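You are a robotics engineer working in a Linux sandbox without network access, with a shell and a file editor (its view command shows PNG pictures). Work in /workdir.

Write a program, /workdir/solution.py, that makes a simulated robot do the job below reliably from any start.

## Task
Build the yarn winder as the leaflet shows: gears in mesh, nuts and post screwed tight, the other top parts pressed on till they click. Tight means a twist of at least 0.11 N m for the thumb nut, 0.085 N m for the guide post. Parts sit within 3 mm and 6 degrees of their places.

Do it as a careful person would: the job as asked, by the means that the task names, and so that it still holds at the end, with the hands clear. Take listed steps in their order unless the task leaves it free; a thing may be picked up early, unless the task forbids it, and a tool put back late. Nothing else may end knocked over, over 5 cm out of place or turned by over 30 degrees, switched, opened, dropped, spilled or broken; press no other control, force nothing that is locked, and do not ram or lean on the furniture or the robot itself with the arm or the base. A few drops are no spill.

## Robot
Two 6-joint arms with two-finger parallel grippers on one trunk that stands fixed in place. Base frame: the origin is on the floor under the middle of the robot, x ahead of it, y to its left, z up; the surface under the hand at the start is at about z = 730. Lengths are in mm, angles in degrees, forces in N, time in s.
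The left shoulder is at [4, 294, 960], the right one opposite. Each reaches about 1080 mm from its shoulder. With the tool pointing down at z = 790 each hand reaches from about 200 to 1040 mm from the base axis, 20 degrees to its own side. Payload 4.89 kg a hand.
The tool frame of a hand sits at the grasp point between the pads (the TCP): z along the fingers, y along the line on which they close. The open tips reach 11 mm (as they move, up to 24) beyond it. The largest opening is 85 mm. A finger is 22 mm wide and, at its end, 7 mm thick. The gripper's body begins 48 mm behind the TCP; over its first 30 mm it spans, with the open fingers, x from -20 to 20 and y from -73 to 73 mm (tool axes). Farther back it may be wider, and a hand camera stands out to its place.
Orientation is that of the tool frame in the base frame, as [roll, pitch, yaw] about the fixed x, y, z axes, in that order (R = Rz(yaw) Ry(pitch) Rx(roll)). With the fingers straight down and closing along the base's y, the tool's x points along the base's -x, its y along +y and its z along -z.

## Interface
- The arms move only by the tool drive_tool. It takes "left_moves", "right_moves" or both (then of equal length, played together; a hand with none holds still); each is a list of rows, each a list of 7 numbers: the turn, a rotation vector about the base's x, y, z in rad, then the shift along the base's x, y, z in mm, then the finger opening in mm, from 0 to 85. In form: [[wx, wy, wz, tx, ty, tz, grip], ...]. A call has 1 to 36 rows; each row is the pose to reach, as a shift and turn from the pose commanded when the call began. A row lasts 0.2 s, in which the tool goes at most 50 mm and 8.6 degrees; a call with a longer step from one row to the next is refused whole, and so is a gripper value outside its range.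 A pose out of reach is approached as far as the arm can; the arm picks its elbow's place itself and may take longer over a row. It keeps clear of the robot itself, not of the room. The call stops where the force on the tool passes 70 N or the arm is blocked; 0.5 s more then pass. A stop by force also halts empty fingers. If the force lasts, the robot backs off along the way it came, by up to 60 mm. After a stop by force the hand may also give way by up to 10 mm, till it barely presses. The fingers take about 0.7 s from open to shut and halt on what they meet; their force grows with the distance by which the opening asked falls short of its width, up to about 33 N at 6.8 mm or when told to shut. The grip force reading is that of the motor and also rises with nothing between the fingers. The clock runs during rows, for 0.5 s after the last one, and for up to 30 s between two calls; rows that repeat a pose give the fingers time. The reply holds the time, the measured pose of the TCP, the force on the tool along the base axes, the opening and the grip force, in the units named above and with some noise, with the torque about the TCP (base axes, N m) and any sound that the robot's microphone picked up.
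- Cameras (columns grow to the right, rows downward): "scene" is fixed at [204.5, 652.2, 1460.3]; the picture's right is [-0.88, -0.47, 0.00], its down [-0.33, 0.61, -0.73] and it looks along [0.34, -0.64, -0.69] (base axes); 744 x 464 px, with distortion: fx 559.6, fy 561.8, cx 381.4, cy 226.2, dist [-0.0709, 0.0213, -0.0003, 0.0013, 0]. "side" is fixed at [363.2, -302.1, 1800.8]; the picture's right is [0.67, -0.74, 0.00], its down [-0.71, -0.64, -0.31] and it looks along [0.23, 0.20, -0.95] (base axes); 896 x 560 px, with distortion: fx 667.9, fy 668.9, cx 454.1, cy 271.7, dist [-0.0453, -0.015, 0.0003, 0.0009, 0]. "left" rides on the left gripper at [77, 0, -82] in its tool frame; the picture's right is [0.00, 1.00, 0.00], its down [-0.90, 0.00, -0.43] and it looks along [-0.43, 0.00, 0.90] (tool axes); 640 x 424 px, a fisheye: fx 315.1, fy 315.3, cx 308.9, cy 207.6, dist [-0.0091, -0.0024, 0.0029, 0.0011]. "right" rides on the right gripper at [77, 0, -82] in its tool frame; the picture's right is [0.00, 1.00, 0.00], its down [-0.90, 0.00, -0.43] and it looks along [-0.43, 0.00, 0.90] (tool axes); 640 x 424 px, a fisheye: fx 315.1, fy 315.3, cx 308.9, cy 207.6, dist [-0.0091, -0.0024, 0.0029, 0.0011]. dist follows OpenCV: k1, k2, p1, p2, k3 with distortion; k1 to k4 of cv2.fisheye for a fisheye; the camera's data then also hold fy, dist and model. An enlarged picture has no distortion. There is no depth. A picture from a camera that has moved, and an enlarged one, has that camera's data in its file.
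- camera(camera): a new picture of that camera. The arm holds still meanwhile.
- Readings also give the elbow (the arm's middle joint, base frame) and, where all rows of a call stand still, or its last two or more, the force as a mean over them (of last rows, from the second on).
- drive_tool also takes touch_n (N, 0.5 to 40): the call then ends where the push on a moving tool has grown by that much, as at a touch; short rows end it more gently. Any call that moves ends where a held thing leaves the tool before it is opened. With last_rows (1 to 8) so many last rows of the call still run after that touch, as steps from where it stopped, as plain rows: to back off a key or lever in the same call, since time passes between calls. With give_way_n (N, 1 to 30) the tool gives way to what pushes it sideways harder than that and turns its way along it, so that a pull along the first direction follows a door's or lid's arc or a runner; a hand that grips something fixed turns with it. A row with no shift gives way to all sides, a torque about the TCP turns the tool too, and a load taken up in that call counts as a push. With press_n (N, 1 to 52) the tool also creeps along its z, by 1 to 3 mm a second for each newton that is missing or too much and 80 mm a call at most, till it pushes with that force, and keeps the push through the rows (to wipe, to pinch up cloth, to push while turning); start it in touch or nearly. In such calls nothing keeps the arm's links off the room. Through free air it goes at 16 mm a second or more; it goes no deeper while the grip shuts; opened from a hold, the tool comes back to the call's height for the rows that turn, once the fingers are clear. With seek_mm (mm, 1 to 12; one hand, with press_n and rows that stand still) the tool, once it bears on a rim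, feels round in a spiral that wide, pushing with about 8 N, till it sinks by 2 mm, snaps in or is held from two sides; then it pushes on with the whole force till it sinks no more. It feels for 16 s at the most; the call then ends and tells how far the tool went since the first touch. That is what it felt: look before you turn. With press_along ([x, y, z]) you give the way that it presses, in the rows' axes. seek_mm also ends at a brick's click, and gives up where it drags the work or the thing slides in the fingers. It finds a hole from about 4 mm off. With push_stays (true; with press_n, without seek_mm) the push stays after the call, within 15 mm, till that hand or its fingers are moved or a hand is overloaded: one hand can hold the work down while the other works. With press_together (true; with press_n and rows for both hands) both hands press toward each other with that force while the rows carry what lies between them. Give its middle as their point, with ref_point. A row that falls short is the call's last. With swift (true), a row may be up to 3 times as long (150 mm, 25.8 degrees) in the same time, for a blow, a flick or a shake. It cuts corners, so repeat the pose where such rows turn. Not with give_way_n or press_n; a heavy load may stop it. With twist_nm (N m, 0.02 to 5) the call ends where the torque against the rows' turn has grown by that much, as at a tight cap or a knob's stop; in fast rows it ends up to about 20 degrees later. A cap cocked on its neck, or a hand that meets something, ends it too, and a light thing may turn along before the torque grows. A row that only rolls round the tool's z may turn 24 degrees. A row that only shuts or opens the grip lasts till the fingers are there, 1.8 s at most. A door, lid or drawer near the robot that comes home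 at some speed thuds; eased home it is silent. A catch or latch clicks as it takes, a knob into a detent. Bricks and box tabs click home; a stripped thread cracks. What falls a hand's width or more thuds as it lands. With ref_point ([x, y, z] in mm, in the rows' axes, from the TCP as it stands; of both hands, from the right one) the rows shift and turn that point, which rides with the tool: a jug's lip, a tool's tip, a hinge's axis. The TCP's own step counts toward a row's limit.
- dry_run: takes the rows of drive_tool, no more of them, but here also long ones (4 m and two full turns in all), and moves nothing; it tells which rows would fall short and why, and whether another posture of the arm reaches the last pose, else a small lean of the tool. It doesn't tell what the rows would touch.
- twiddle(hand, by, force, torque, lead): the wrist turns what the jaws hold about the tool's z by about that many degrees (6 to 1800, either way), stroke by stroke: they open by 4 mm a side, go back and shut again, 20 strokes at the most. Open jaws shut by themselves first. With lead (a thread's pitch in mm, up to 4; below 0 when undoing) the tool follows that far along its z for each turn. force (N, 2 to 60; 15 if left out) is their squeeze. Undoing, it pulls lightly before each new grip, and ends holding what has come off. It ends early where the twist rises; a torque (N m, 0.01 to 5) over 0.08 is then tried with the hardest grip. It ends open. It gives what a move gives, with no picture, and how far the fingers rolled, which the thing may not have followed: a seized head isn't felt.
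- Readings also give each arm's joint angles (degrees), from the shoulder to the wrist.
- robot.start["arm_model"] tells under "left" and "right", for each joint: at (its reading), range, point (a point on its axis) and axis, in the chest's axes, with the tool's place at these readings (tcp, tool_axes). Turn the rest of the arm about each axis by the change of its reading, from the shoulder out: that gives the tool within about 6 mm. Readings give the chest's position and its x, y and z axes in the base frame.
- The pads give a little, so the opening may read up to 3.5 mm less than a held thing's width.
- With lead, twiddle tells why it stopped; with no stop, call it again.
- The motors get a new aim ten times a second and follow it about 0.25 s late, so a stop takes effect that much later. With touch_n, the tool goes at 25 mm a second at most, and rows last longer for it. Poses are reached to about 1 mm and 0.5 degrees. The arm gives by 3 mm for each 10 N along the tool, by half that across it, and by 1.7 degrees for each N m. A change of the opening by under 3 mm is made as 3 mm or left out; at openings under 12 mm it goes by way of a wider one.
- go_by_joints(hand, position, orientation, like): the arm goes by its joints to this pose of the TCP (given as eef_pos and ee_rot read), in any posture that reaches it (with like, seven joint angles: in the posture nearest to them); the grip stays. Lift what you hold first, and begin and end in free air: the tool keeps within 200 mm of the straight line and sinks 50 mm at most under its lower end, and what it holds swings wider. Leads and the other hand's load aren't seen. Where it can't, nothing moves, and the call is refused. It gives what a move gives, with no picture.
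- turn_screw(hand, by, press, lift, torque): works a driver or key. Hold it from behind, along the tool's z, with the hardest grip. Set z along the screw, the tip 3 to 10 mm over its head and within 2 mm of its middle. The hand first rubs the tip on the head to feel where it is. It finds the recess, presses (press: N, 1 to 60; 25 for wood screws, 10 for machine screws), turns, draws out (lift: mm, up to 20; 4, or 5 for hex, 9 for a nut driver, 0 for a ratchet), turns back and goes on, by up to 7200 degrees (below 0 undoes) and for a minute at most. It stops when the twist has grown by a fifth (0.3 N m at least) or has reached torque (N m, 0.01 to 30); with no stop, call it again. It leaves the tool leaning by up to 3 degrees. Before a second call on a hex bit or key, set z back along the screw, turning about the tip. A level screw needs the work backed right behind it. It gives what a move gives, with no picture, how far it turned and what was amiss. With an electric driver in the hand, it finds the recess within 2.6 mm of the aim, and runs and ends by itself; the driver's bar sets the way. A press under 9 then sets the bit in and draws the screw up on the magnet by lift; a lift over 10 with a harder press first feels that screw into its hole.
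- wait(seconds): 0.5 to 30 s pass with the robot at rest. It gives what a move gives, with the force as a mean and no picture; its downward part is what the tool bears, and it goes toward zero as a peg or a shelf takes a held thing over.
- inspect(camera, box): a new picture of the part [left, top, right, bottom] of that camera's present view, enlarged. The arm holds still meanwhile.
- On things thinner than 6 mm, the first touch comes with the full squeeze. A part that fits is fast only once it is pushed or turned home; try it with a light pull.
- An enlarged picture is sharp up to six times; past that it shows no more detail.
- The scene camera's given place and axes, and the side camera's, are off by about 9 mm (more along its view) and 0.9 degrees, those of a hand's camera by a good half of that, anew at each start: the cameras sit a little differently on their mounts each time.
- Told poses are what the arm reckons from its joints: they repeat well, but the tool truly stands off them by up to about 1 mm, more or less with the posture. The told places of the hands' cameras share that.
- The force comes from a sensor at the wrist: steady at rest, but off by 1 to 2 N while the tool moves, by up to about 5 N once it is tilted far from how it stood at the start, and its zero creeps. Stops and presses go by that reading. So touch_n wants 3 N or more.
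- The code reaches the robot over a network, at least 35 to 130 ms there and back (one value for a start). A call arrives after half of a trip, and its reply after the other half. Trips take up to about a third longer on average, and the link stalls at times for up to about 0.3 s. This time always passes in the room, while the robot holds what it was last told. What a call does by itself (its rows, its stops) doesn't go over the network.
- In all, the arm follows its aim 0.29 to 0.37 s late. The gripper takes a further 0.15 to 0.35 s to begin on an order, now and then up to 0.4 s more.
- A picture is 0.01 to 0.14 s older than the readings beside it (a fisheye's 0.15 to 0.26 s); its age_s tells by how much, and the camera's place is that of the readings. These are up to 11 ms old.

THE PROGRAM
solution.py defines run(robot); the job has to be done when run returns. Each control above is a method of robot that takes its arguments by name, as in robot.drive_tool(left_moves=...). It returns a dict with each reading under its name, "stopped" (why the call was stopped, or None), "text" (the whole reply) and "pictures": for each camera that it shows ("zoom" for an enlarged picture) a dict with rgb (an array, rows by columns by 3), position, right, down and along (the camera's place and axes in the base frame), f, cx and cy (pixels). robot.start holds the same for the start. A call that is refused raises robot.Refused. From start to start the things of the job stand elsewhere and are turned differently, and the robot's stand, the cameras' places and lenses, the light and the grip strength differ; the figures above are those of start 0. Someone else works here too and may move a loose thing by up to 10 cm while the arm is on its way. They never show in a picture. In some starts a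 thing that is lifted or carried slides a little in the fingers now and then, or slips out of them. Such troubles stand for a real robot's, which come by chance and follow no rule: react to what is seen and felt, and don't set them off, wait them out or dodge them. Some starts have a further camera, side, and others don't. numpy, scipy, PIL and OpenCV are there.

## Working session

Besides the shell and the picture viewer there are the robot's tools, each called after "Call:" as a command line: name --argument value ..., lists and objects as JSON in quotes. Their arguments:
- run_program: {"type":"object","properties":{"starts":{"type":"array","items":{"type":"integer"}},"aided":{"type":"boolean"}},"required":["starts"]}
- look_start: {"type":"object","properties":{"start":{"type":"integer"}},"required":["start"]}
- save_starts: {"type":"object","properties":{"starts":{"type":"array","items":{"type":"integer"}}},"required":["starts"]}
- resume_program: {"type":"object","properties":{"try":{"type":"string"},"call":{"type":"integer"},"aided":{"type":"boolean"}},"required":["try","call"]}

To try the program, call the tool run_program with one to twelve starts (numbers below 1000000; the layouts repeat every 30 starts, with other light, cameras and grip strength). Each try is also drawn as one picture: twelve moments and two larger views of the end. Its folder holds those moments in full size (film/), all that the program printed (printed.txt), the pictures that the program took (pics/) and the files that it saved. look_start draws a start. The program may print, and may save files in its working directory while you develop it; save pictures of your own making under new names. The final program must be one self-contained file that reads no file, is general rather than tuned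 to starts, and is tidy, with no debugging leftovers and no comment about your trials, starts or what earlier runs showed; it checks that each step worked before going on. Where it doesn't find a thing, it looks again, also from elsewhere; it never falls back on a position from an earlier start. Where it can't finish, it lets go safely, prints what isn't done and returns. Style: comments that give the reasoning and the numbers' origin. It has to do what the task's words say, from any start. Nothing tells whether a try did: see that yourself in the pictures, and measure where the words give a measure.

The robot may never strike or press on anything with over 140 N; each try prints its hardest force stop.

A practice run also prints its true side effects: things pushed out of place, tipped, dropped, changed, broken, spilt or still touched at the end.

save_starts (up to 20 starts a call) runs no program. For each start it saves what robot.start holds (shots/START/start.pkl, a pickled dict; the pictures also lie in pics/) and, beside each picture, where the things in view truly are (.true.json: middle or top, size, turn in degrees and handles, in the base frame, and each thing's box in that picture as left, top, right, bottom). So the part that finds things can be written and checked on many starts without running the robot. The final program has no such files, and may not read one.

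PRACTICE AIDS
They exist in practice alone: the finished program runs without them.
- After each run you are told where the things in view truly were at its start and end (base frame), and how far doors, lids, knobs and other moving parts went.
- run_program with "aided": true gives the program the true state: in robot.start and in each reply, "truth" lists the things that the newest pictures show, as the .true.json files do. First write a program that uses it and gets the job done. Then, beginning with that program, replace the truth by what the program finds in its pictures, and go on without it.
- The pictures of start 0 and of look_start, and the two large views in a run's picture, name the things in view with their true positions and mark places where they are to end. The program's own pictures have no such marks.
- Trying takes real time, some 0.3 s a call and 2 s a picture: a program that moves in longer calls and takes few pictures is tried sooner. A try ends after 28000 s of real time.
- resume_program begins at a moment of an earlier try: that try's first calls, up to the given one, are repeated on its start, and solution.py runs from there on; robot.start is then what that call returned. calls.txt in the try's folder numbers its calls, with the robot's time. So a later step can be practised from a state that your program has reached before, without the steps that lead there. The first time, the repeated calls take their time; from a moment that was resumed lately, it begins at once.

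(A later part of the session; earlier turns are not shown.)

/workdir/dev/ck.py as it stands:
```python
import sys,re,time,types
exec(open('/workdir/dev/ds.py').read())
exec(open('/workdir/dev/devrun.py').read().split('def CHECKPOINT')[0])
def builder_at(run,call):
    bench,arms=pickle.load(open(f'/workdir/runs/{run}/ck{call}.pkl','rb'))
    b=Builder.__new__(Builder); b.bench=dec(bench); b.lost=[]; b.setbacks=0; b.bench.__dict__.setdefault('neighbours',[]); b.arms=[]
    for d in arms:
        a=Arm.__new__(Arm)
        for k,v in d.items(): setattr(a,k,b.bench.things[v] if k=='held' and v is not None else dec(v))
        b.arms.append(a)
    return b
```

View /tmp/s1.png

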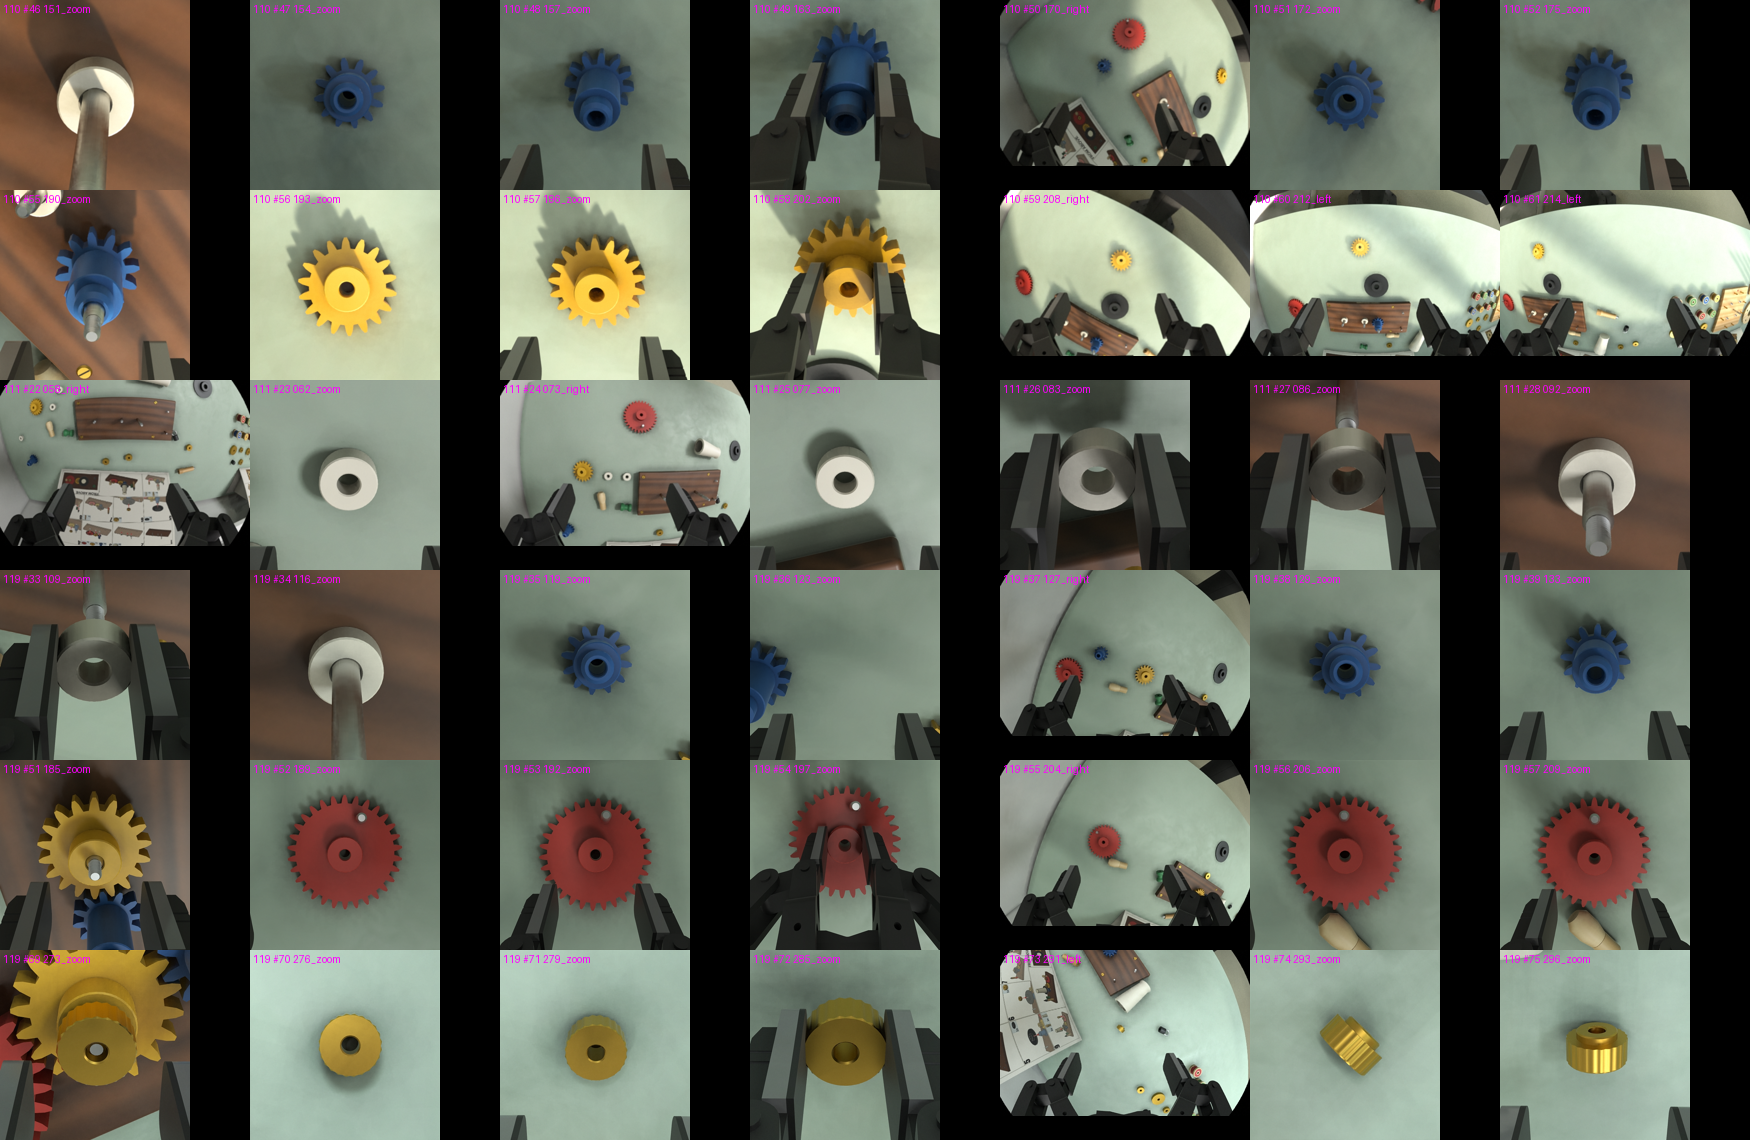

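View /tmp/s2.png

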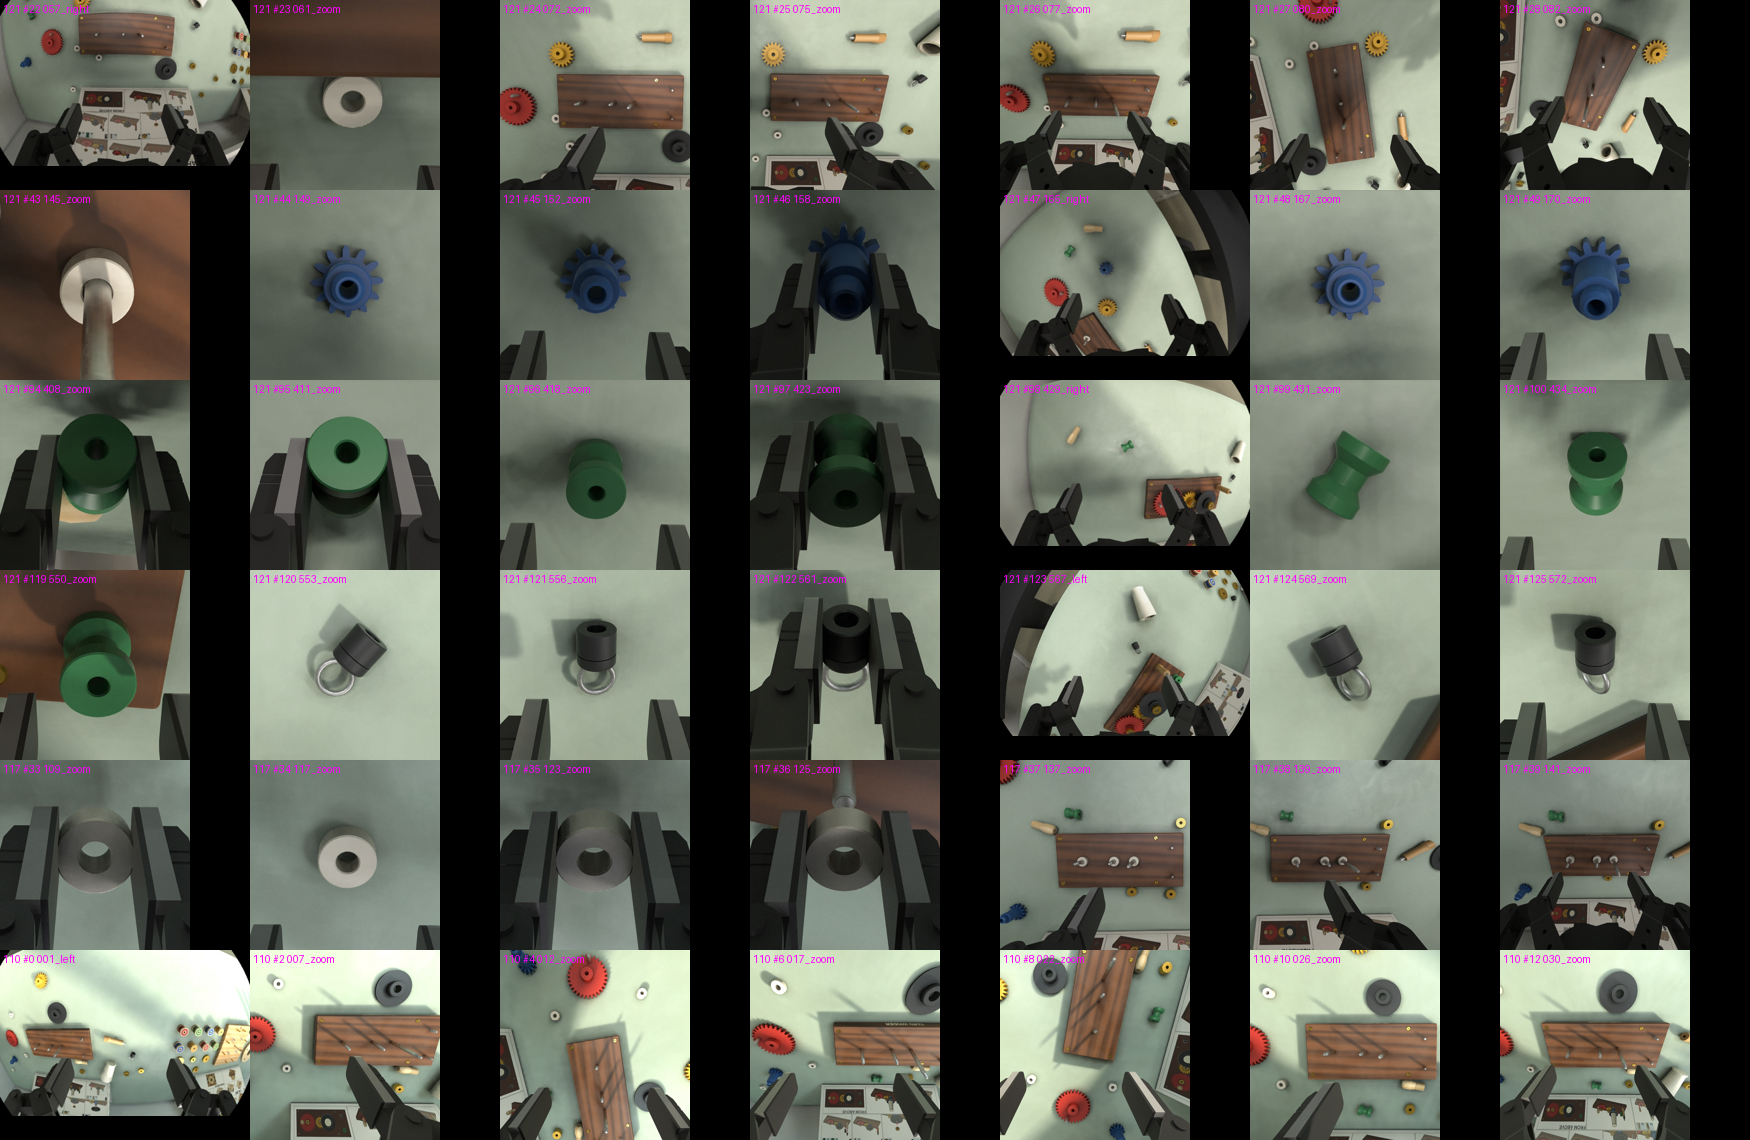

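View /tmp/s3.png

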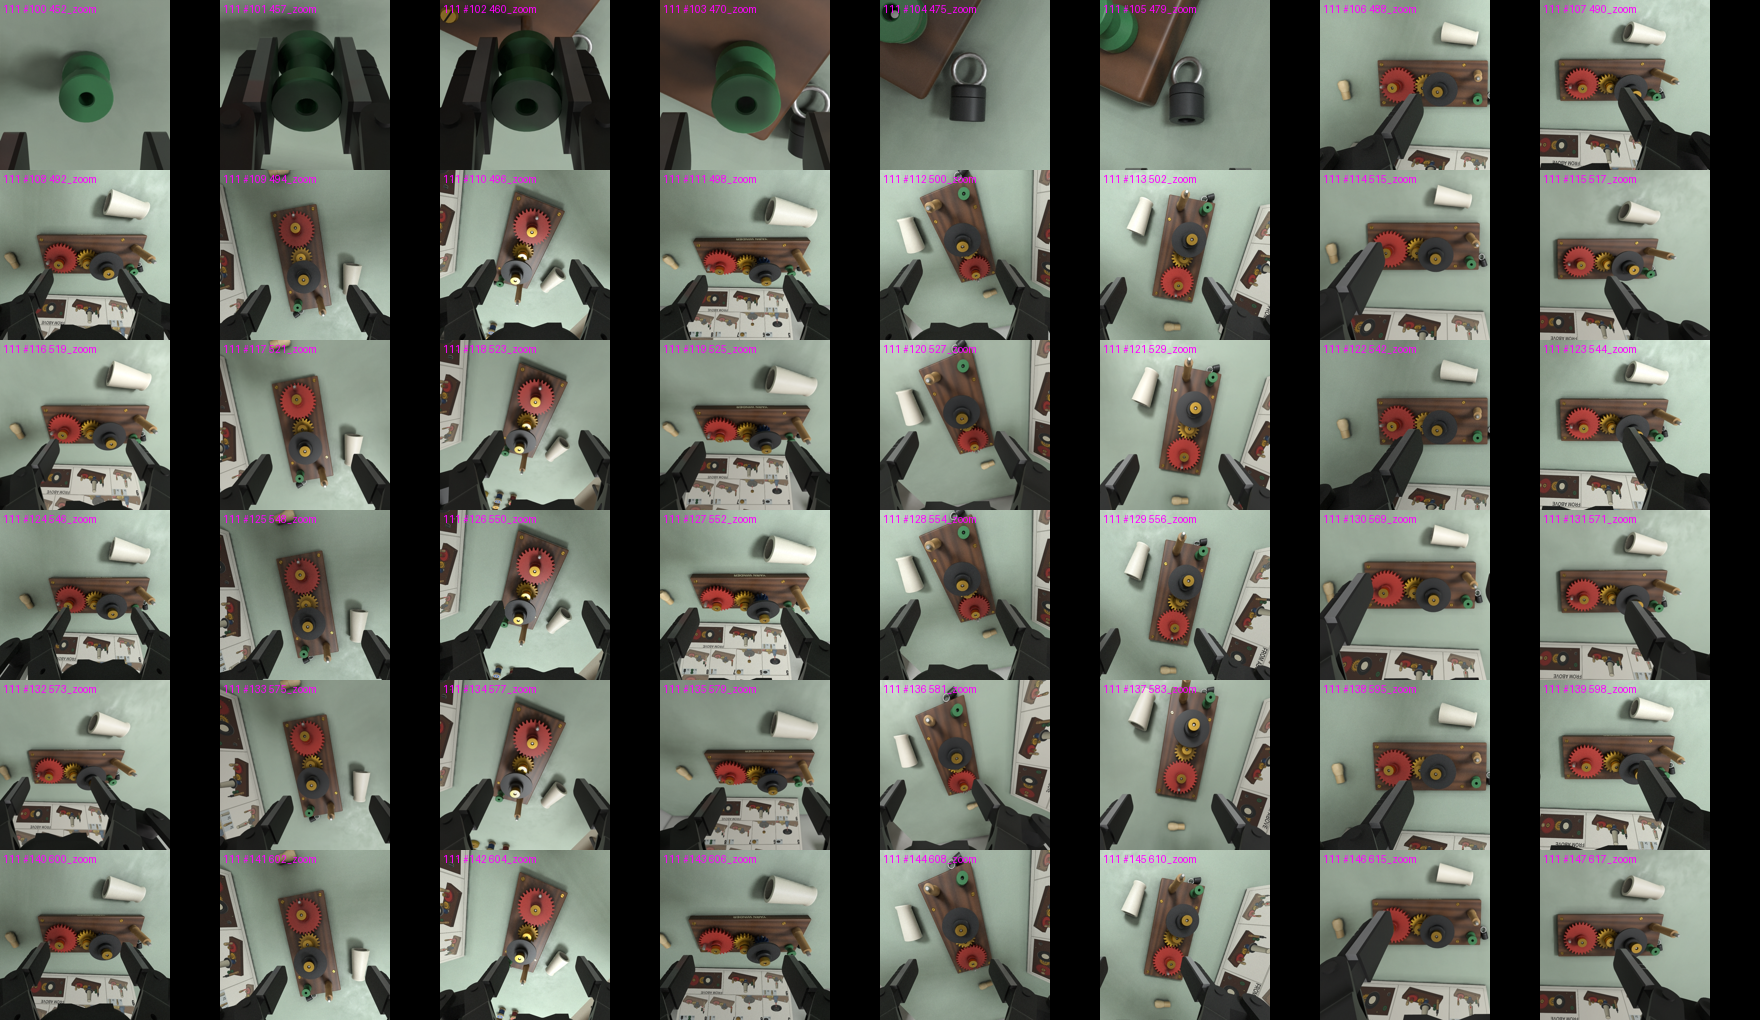

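View /tmp/s4.png

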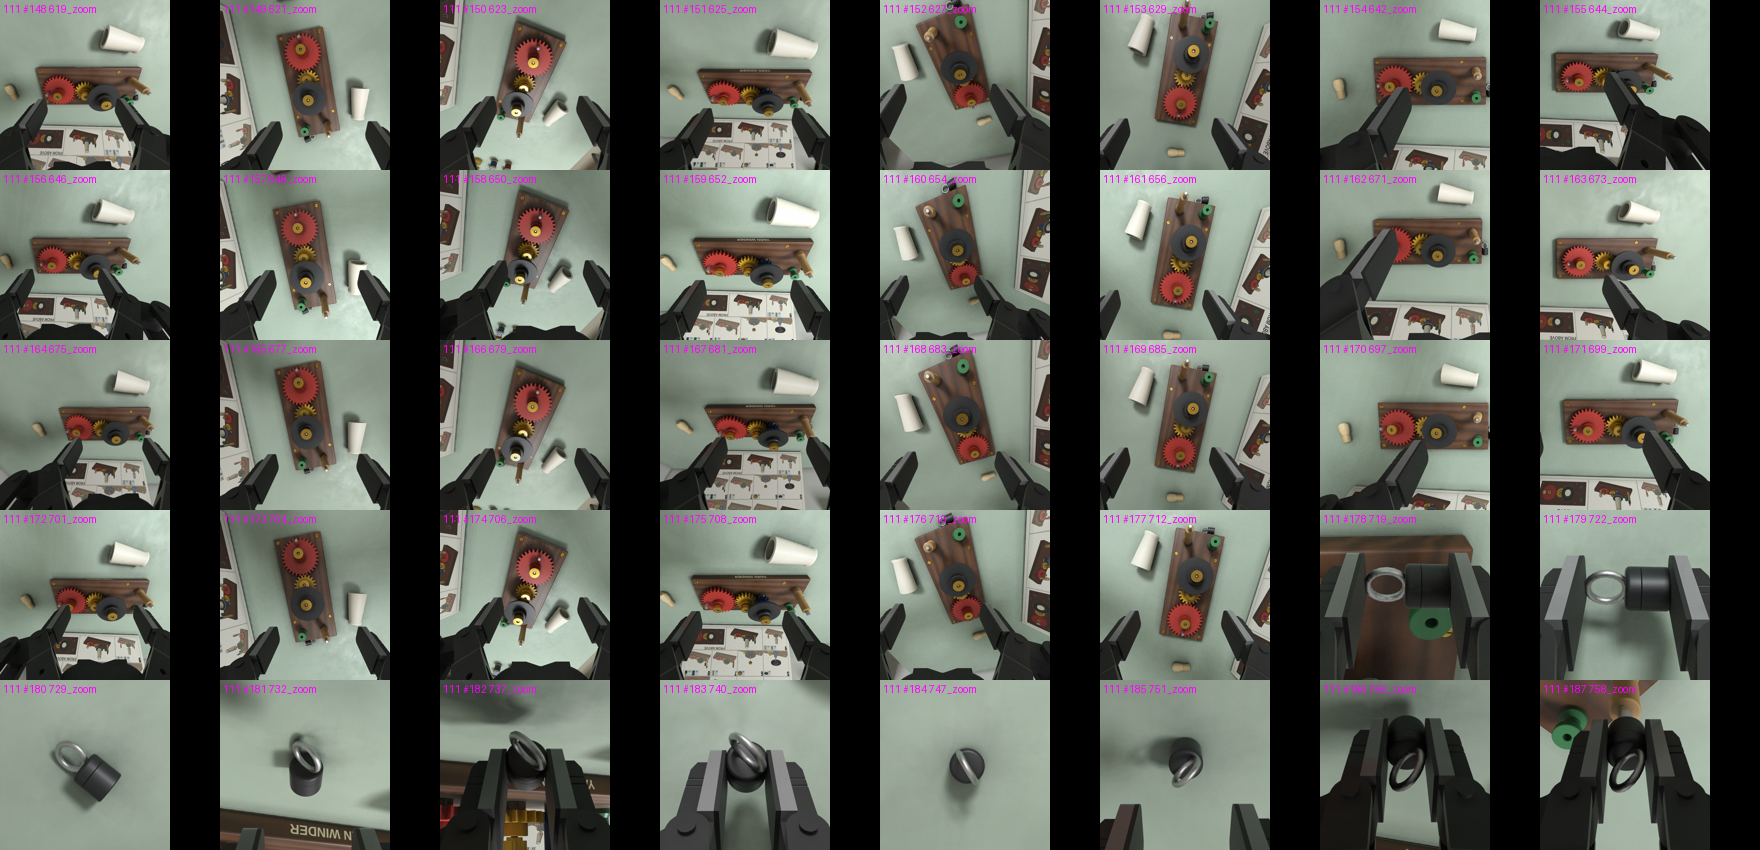

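```bash
cd /workdir; cat dev/resume.sh dev/build.sh dev/final.sh; ls dev dev/src; sed -n 395,480p runs/042_start111/calls.txt | tr '\n' ';'
```

```text
#!/bin/bash
# usage: resume.sh RUN CALL script  : embeds the checkpoint
cd /workdir
python3 - "$@" <<'EOP'
import sys,base64
d=open(f"/workdir/runs/{sys.argv[1]}/ck{sys.argv[2]}.pkl","rb").read()
open("/tmp/ck.py","w").write(f"import base64,io\nCK=base64.b64decode({base64.b64encode(d)!r})\nCALL={sys.argv[2]}\n")
EOP
dev/build.sh dev/devrun.py /tmp/ck.py "$3"
#!/bin/bash
# usage: build.sh [extra files]
cd /workdir; cat dev/src/[0-8]*.py "$@" > solution.py; python3 -m py_compile solution.py
#!/bin/bash
# final build: no dev hooks, dev lines stripped
cd /workdir; cat dev/src/[0-8]*.py | grep -v '# dev$' > solution.py; python3 -m py_compile solution.py
dev:
arm0.py
bases.pkl
build.sh
cal0.py
cal1.pkl
cal1.py
cal2.pkl
cal2.py
ck.py
ckview.py
collect.py
dbg.py
devrun.py
ds.py
ds2.py
fake.py
final.sh
final_036.py
final_042.py
geo1.py
geo2.py
geo3.py
geo4.py
handle_eval.py
inject.py
inject2.py
lib.py
locset.py
loct.py
log.sh
mini.py
ortho.py
perch.py
probe.py
probe_an.py
r1.py
r2.py
r3.py
r_eye.py
r_lost.py
r_nut.py
r_post.py
reg.py
rep.py
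resume.sh
src
src_v018
src_v021
src_v028
src_v036
src_v037
src_v038
src_v041
src_v042
stats.py
t72.py

dev/src:
00_doc.py
10_geom.py
20_shapes.py
30_vision.py
40_arm.py
50_calib.py
60_survey.py
70_plan.py
80_build.py
395 1212.7 s drive_tool;396 1214.2 s drive_tool;397 1215.5 s drive_tool;398 1216.9 s drive_tool;399 1221.2 s drive_tool;400 1221.2 s inspect;401 1222.6 s drive_tool;402 1224.7 s drive_tool;403 1226.4 s drive_tool;404 1227.5 s drive_tool;405 1227.5 s inspect;406 1232.6 s drive_tool;407 1236.7 s drive_tool;408 1236.8 s inspect;409 1238.0 s drive_tool;410 1240.6 s drive_tool;411 1242.9 s drive_tool;412 1245.2 s drive_tool;413 1246.3 s drive_tool;414 1247.4 s drive_tool;415 1248.5 s drive_tool;416 1250.0 s drive_tool;417 1251.2 s drive_tool;418 1251.3 s inspect;419 1256.4 s drive_tool;420 1258.3 s drive_tool;421 1261.8 s drive_tool;422 1263.9 s drive_tool;423 1264.0 s inspect;424 1267.4 s drive_tool;425 1269.1 s drive_tool;426 1269.2 s inspect;427 1270.8 s drive_tool;428 1272.9 s drive_tool;429 1275.5 s drive_tool;430 1277.0 s drive_tool;431 1278.3 s drive_tool;432 1280.4 s drive_tool;433 1282.3 s drive_tool;434 1284.4 s drive_tool;435 1284.4 s inspect;436 1286.6 s drive_tool;437 1286.6 s inspect;438 1288.1 s drive_tool;439 1288.2 s inspect;440 1291.7 s drive_tool;441 1291.8 s inspect;442 1293.9 s drive_tool;443 1293.9 s inspect;444 1298.1 s drive_tool;445 1298.1 s inspect;446 1302.2 s drive_tool;447 1302.3 s inspect;448 1304.6 s drive_tool;449 1304.7 s inspect;450 1324.8 s drive_tool;451 1328.7 s drive_tool;452 1329.8 s drive_tool;453 1331.9 s drive_tool;454 1333.4 s drive_tool;455 1335.1 s drive_tool;456 1336.4 s drive_tool;457 1338.0 s drive_tool;458 1339.1 s drive_tool;459 1343.1 s drive_tool;460 1346.4 s drive_tool;461 1346.5 s inspect;462 1348.4 s drive_tool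;463 1348.4 s inspect;464 1350.2 s drive_tool;465 1350.2 s inspect;466 1353.7 s drive_tool;467 1353.8 s inspect;468 1356.1 s drive_tool;469 1356.2 s inspect;470 1360.5 s drive_tool;471 1360.5 s inspect;472 1364.7 s drive_tool;473 1364.7 s inspect;474 1367.1 s drive_tool;475 1367.1 s inspect;476 1393.7 s drive_tool;477 1397.3 s drive_tool;478 1401.2 s drive_tool;479 1402.3 s drive_tool;480 1404.4 s drive_tool;
```

```bash
cd /workdir && sed -n 1,345p solution.py
```

```text
"""Builds the yarn winder as its leaflet shows.

1. Survey. Each hand's camera is calibrated on the four screws of the winder's base, which also
   gives the base's pose as that arm reckons it. Pictures from above then yield the table's edges,
   the leaflet's stand, the kit's parts and whatever else is in the way.
2. The leaflet's steps, in its order. A part is measured from close by, stood up on the table if it
   lies, gripped from above, measured again in the fingers and lowered onto its pin. It is then
   screwed till the wrist feels the twist, or pressed till it clicks, and a picture shows that it
   is down.
3. Setbacks. A part that has slipped or been moved is looked for again: nearby, all over the table
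   and on the winder. If a step keeps failing, the hands let go and what isn't done is printed.

Only the shapes of the kit and of the robot are built in; every place comes from the pictures.
"""
import collections
import contextlib
import copy
import functools
import itertools

import cv2
import numpy as np
from scipy.ndimage import gaussian_filter, maximum_filter
from scipy.optimize import least_squares
from scipy.spatial.distance import cdist
from scipy.spatial.transform import Rotation

# ---------------------------------------------------------------------------------------------
# Geometry. Lengths are in mm, angles in degrees, and all is in the robot's base frame.
# ---------------------------------------------------------------------------------------------
X, Y, Z = np.eye(3)
DOWN = np.diag([-1.0, 1.0, -1.0])       # tool axes with the fingers straight down


def spin(vector):
    """Rotation matrix of a rotation vector in rad."""
    return cv2.Rodrigues(np.asarray(vector, float))[0]


def turn(axis, degrees):
    return spin(np.radians(degrees) * np.asarray(axis, float))


def unit(v):
    return v / np.maximum(np.linalg.norm(v, axis=-1, keepdims=True), 1e-9)


def heading(v):
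    return float(np.degrees(np.arctan2(v[1], v[0])))


def bearing(degrees):
    return np.array([np.cos(np.radians(degrees)), np.sin(np.radians(degrees)), 0.0])


def wrap(degrees, period=360.0):
    return (degrees + period / 2) % period - period / 2


def angle_between(a, b):
    return float(np.degrees(np.arctan2(np.linalg.norm(np.cross(a, b)), np.dot(a, b))))


def swing(a, b):
    """Rotation vector of the shortest turn from direction a to direction b."""
    return unit(np.cross(a, b)) * np.radians(angle_between(a, b))


class Pose:
    """A frame: its origin p and its axes as the columns of R."""

    def __init__(self, p, R=None):
        self.p = np.array(p, float)
        self.R = np.eye(3) if R is None else R

    def __matmul__(self, other):
        if isinstance(other, Pose):
            return Pose(self.p + self.R @ other.p, self.R @ other.R)
        return self.p + np.asarray(other, float) @ self.R.T

    def __add__(self, shift):
        return Pose(self.p + shift, self.R)

    def inv(self):
        return Pose(-self.p @ self.R, self.R.T)

    def turned(self, R, about=None):
        """This frame turned by R (base axes) about a point, by default its own origin."""
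        about = self.p if about is None else about
        return Pose(about + R @ (self.p - about), R @ self.R)

    def apart(self, other):
        return float(np.linalg.norm(self.p - other.p))

    def askew(self, other):
        """How differently two frames are turned: 0.1 for 4 degrees, 2 for a quarter turn, 2.8 for a half."""
        return float(np.linalg.norm(self.R - other.R))

    @property
    def axis(self):
        return self.R[:, 2]


def block(pose, low, high, rounded=0.0):
    """The box from low to high in the frame `pose`, its upright edges rounded, as one row."""
    low, high = np.array(low, float), np.array(high, float)
    return np.r_[pose @ ((low + high) / 2), pose.R.ravel(), (high - low) / 2, rounded]


def column(pose, radius, low, high):
    return block(pose, [-radius, -radius, low], [radius, radius, high], radius)


def behind(points, eye, blocks, margin):
    """Which points the blocks, grown by the margin, hide from the eye."""
    hidden = np.zeros(points.shape[:-1], bool)
    for row in blocks:
        R, half = row[3:12].reshape(3, 3), row[12:15] + margin
        start, ray = (eye - row[:3]) @ R, (points - eye) @ R + 1e-9
        a, b = (-half - start) / ray, (half - start) / ray
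        enter, leave = np.minimum(a, b).max(-1), np.maximum(a, b).min(-1)
        hidden |= (enter < leave) & (enter < 1) & (leave > 0)
    return hidden


# ---------------------------------------------------------------------------------------------
# The hand
# ---------------------------------------------------------------------------------------------
# The camera's nominal frame in the tool frame (right, down, along), from the robot's data sheet.
CAMERA = Pose([77, 0, -82], turn(Y, -25.5) @ turn(Z, 90))


def fingertip(opening):
    """How far the tips reach beyond the TCP: they swing on 57 mm links, from 11 (open) to 24."""
    return np.sqrt(57 ** 2 - (opening / 2 - 6) ** 2) - 33.2


# ---------------------------------------------------------------------------------------------
# Shapes
# ---------------------------------------------------------------------------------------------
def circle(radius, height, spacing):
    """A curve, here and below: points about `spacing` apart, and the tangents at them."""
    a = np.linspace(0, 2 * np.pi, max(16, int(2 * np.pi * radius / spacing)), endpoint=False)
    out = np.stack([np.cos(a), np.sin(a), 0 * a], 1)
    return out * radius + height * Z, np.cross(Z, out)


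def line(a, b, spacing):
    a, b = np.asarray(a, float), np.asarray(b, float)
    n = max(1, int(np.linalg.norm(b - a) / spacing))
    return a + (np.arange(n)[:, None] + 0.5) / n * (b - a), np.tile(unit(b - a), (n, 1))


def joined(curves):
    return np.vstack([c[0] for c in curves]), np.vstack([c[1] for c in curves])


class Turned:
    """A solid of revolution about z, from z = 0 up; `profile` lists (radius, height) outside.

    `rims` are the circles that show as edges, `extra` any further curves."""
    period = 360        # the turn after which its look repeats; 360 stands for a round one

    def __init__(self, profile, rims, spacing=1.5, extra=()):
        self.radii, self.heights = np.array(profile, float).T
        self.height, self.radius = self.heights[-1], self.radii.max()
        self.middle = self.height / 2 * Z
        self.spacing = spacing
        self.fixed = joined([circle(r, h, spacing) for r, h in rims] + list(extra))

    def radius_at(self, height):
        return np.interp(height, self.heights + 1e-6 * np.arange(len(self.heights)), self.radii, 0, 0)

    def blocks(self, points, eye):
        """Whether the solid lies between each point and the eye (both in its own frame)."""
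        path = points[:, None] + unit(eye - points)[:, None] * np.geomspace(0.4, 120, 36)[:, None]
        inside = np.hypot(path[..., 0], path[..., 1]) < self.radius_at(path[..., 2]) - 0.1
        return inside.any(1)

    def contour(self, eye):
        """Points and tangents of the edges that show from this place (in its own frame)."""
        curves = [self.fixed]
        away, toward = np.hypot(eye[0], eye[1]), heading(eye)
        for r0, h0, r1, h1 in zip(self.radii, self.heights, self.radii[1:], self.heights[1:]):
            if h1 - h0 >= self.spacing and r0 > 0:
                # The two lines along which the eye's rays graze this cone.
                cosine = (r0 + (r1 - r0) * (eye[2] - h0) / (h1 - h0)) / max(away, 1e-6)
                for side in (-1, 1) if abs(cosine) < 1 else ():
                    out = bearing(toward + side * np.degrees(np.arccos(cosine)))
                    curves.append(line(r0 * out + h0 * Z, r1 * out + h1 * Z, self.spacing))
        points, tangents = joined(curves)
        seen = ~self.blocks(points, eye)
        return points[seen], tangents[seen]


def moved(curve, pose):
    return pose @ curve[0], curve[1] @ pose.R.T


class Gear(Turned):
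    """A module-3 spur gear, 10 mm thick, with a tooth on its x axis and a hub on top."""

    def __init__(self, teeth, hub, rims, extra=()):
        self.period, pitch = 360 / teeth, 1.5 * teeth
        flank = np.array([[pitch - 4.5, 2.5, 10], [pitch - 0.1, 2.05, 10], [pitch + 2.3, 0.85, 10]])
        corners = np.vstack([flank * [1, -1, 1], flank[::-1]])
        outline = np.vstack([corners @ turn(Z, 360 * k / teeth).T for k in range(teeth)])
        edges = [line(a, b, 1.5) for a, b in zip(outline, np.roll(outline, -1, 0))]
        super().__init__([(pitch - 4.6, 0), (pitch - 4.6, 10)] + hub, rims, extra=edges + list(extra))
        self.radius = pitch + 2.5

    def contour(self, eye):
        points, tangents = super().contour(eye)
        above = points[:, 2] > 9.9          # lower down the teeth break up the outline
        return points[above], tangents[above]


class Eye(Turned):
    """A cap with a ring of round wire on top; the ring is open along the x axis."""
    period = 180

    def __init__(self, profile, rims, height, ring, wire):
        super().__init__(profile, rims, 1.0)
        self.wire, self.core = wire, moved(circle(ring, 0, 0.8), Pose(height * Z, turn(Y, 90)))

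    def contour(self, eye):
        core, tangents = self.core
        aside = self.wire * unit(np.cross(tangents, eye - core))
        wire, tangents = np.vstack([core + aside, core - aside]), np.vstack([tangents, tangents])
        seen = ~self.blocks(wire, eye)
        return joined([super().contour(eye), (wire[seen], tangents[seen])])


class Plate:
    """Edges that are all taken to be in view: the flat things that the parts lie beside."""

    def __init__(self, curves):
        self.fixed, self.middle = joined(curves), np.zeros(3)

    def contour(self, _eye):
        return self.fixed


def polygon(corners, spacing):
    return [line(a, b, spacing) for a, b in zip(corners, np.roll(corners, -1, 0))]


class Kind:
    """A kind of part. Its frame has z along its bore, and z = 0 at the face that goes on first.

    colour: its log_colour less the table's.
    grip: width of the jaws and height of the fingertips on it for a hold from above.
    side: the height on it for a hold while it lies on its side.
    rest: tilt of its axis and height of its middle while it lies so.
    even: it is the same either way up."""

    def __init__(self, name, shape, colour, grip, side=None, rest=None, even=False, count=1):
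        self.name, self.shape, self.colour, self.count = name, shape, np.array(colour), count
        self.grip, self.side, self.rest, self.even = grip, side, rest, even
        self.height, self.radius, self.period = shape.height, shape.radius, shape.period
        levels = np.arange(0, self.height)
        radii = np.where(isinstance(shape, Gear) & (levels < 10), self.radius, shape.radius_at(levels + 0.5))
        self.skin = np.vstack([circle(radius, low + 0.5, 4)[0] for radius, low in zip(radii, levels)])
        # A few stacked cylinders (radius, low, high) that enclose it.
        self.bulk = []
        for radius, low in zip(radii, levels):
            radius = max(radius, 9.3) if shape.radii[-1] == 0 else radius       # the eye's ring
            if self.bulk and abs(radius - self.bulk[-1][0]) < 4.2:
                self.bulk[-1] = max(radius, self.bulk[-1][0]), self.bulk[-1][1], low + 1
            else:
                self.bulk.append((radius, low, low + 1))
        self.surface = np.vstack([circle(radius, height, 9)[0] for radius, low, high in self.bulk
                                  for height in np.linspace(low, high, 2 + int((high - low) / 15))])
        self.core = shape.middle + (self.surface - shape.middle) * [0.7, 0.7, 0.8]      # points well inside

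    def lies(self, pose):
        return bool(self.rest) and abs(pose.axis[2]) < 0.7


# The kit's measures were taken from calibrated close-ups of the parts, to about 0.1 mm.
CRANK = np.array([30.5, 0, 0])          # where the crank pin stands on the large gear
CRANK_PIN = Turned([(4, 10), (4, 28.3), (2.6, 30)], [(4, 10), (4, 28.3), (2.6, 30)], 0.7)
WHITE, BLACK = (0.28, 0.1, 0.03), (-0.8, 0.07, 0.08)
SPACER = Kind("spacer", Turned([(10.5, 0), (11, 0.5), (11, 9.5), (10.5, 10)],
                               [(11, 0.5), (11, 9.5), (4.3, 9.5), (4.85, 10), (4.3, 0.5)], 1.0),
              WHITE, (22, 2), 5, (90, 11), even=True, count=3)
NUT = Kind("thumb nut", Turned([(8, 0), (8, 2.5), (12, 2.5), (12, 12.5), (11.5, 13)],
                               [(7.8, 0), (12, 2.8), (11.55, 13), (3.3, 12.4), (3.9, 13)], 1.0),
           (-0.22, 0.27, -0.61), (24, 7), 7.5, (90, 12), count=3)
COLLAR = Plate([circle(7.8, 13, 0.7)])          # shows on top of a nut that stands on its head
SMALL = Kind("small gear", Gear(12, [(12, 10), (12, 39.5), (11.5, 40), (8, 40), (8, 47.8), (6.3, 50)],
                                [(12, 10), (12, 39.5), (8, 47.8), (6.3, 50), (4.85, 50)]),
             (-0.72, -0.28, 0.46), (24, 21), 28, (107, 16.5))
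MIDDLE = Kind("middle gear", Gear(18, [(13, 10), (13, 21.5), (12.5, 22)],
                                  [(13, 10), (13, 21.5), (4.3, 21.5), (4.85, 22)]), (-0.31, 0.35, -0.9), (26, 12.5))
LARGE = Kind("large gear", Gear(30, [(14, 10), (14, 21.5), (13.5, 22)],
                                [(14, 10), (14, 21.5), (4.3, 21.5), (4.85, 22)],
                                [moved(circle(r, h, 0.7), Pose(CRANK)) for r, h in ((2.6, 30), (4, 28.3))]),
             (-0.53, 0.9, 0.02), (28, 12.5))
PLATTER = Kind("platter", Turned([(41, 0), (41, 4), (17.9, 4), (17.9, 14.4), (16.3, 16)],
                                 [(41, 0), (41, 4), (17.9, 4), (17.9, 14.4), (16.3, 16), (8.85, 16)], 2.0),
               BLACK, (35.8, 5.5))
POST = Kind("guide post", Turned([(10.5, 0), (11, 0.5), (11, 16), (9, 24), (9, 70.3), (8.3, 71), (4, 71),
                                  (4, 79), (2.4, 81)], [(11, 0.5), (11, 16), (8.9, 70.5), (2.4, 81)]),
            (-0.08, 0.27, -0.23), (18, 40), 42, (92.1, 10.1))
SPOOL = Kind("tension spool", Turned([(11.4, 0), (12, 0.6), (12, 6), (8, 11), (8, 19), (12, 24), (12, 29.4),
                                      (11.4, 30)],
                                     [(12, 0.6), (12, 6), (8, 11), (8, 19), (12, 24), (12, 29.4), (3.4, 0),
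                                      (3.4, 30)], 1.0),
             (-0.54, -0.41, -0.24), (24, 3), 13.7, (90, 12), even=True)
EYE = Kind("guide eye", Eye([(8.5, 0), (9, 0.5), (9, 16.5), (7.5, 18), (0, 18), (0, 35)],
                            [(9, 0.5), (8.7, 17.0)], 25.5, 8, 1.5),
           BLACK, (18, 4), 6.8, (98, 8.4))       # gripped low, or the pads pinch the wider ring
HANDLE = Kind("crank handle", Turned([(8.5, 0), (9, 0.5), (9, 21.5), (11.6, 34), (11.6, 48), (7, 54)],
                                     [(9, 0.5), (9, 21.5), (7, 54)]),
              (0.12, 0.2, -0.15), (23.2, 29), 39, (85.6, 11.0))
CONE = Kind("winding cone", Turned([(24.5, 0), (25, 1), (17.7, 83), (19.6, 86), (19.6, 88.5), (18.3, 90)],
                                   [(25, 0.5), (18.5, 0), (19.2, 89.3)], 2.5),
            WHITE, (39.2, 61), 55, (93.6, 22.3))
KINDS = [SPACER, NUT, SMALL, MIDDLE, LARGE, PLATTER, POST, SPOOL, EYE, HANDLE, CONE]

# The winder's base. Its frame lies on its top face amid the four screws, y along the row of axles.
BASE_THICK = 20.0
BASE_LOW, BASE_HIGH = np.array([-64.0, -122.0]), np.array([64.0, 175.0])
SCREWS = np.array([[x, y, 0] for x in (-53, 53) for y in (-111.55, 111.55)])
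SCREW = Turned([(4.75, 0), (3.9, 1.2)], [(4.75, 0), (3.9, 1.2)], 0.6)
PINS = {"right axle": np.array([0, -58.6, 43.5]), "middle axle": np.array([0, 14.35, 43.5]),    # their tips
        "tall axle": np.array([0, 60.15, 77.8]), "front stud": np.array([-30, 148.55, 12.8]),
        "rear pin": np.array([35, 148.55, 23.0]), "crank pin": np.array([0, -89.1, 40.0])}
BASE = Plate(polygon(np.array([[-64, -122, 0], [64, -122, 0], [64, 175, 0], [-64, 175, 0]]), 4.0)
             + [moved(circle(4.75, 0, 1.2), Pose(s)) for s in SCREWS])

# The leaflet's stand: a board that leans back by 30 degrees, on a flat foot behind it. Its frame
# lies on the table at the middle of the board's lower edge.
BOARD_WIDE, BOARD_LONG, FOOT_DEEP = 420.0, 303.0, 193.0
BOARD = Pose([0, 0, 3], turn(Y, 30))
LEAFLET = Plate([moved(c, BOARD) for c in polygon(
    np.array([[0, -1, 0], [0, 1, 0], [0, 1, 1], [0, -1, 1]]) * [1, BOARD_WIDE / 2, BOARD_LONG], 5.0)])


# ---------------------------------------------------------------------------------------------
# Seeing: a known shape is placed so that its contour falls on the edges in a picture.
# ---------------------------------------------------------------------------------------------
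def log_colour(rgb):
    """Brightness, redness and blueness as logarithms, so that light and colour cast only add."""
```

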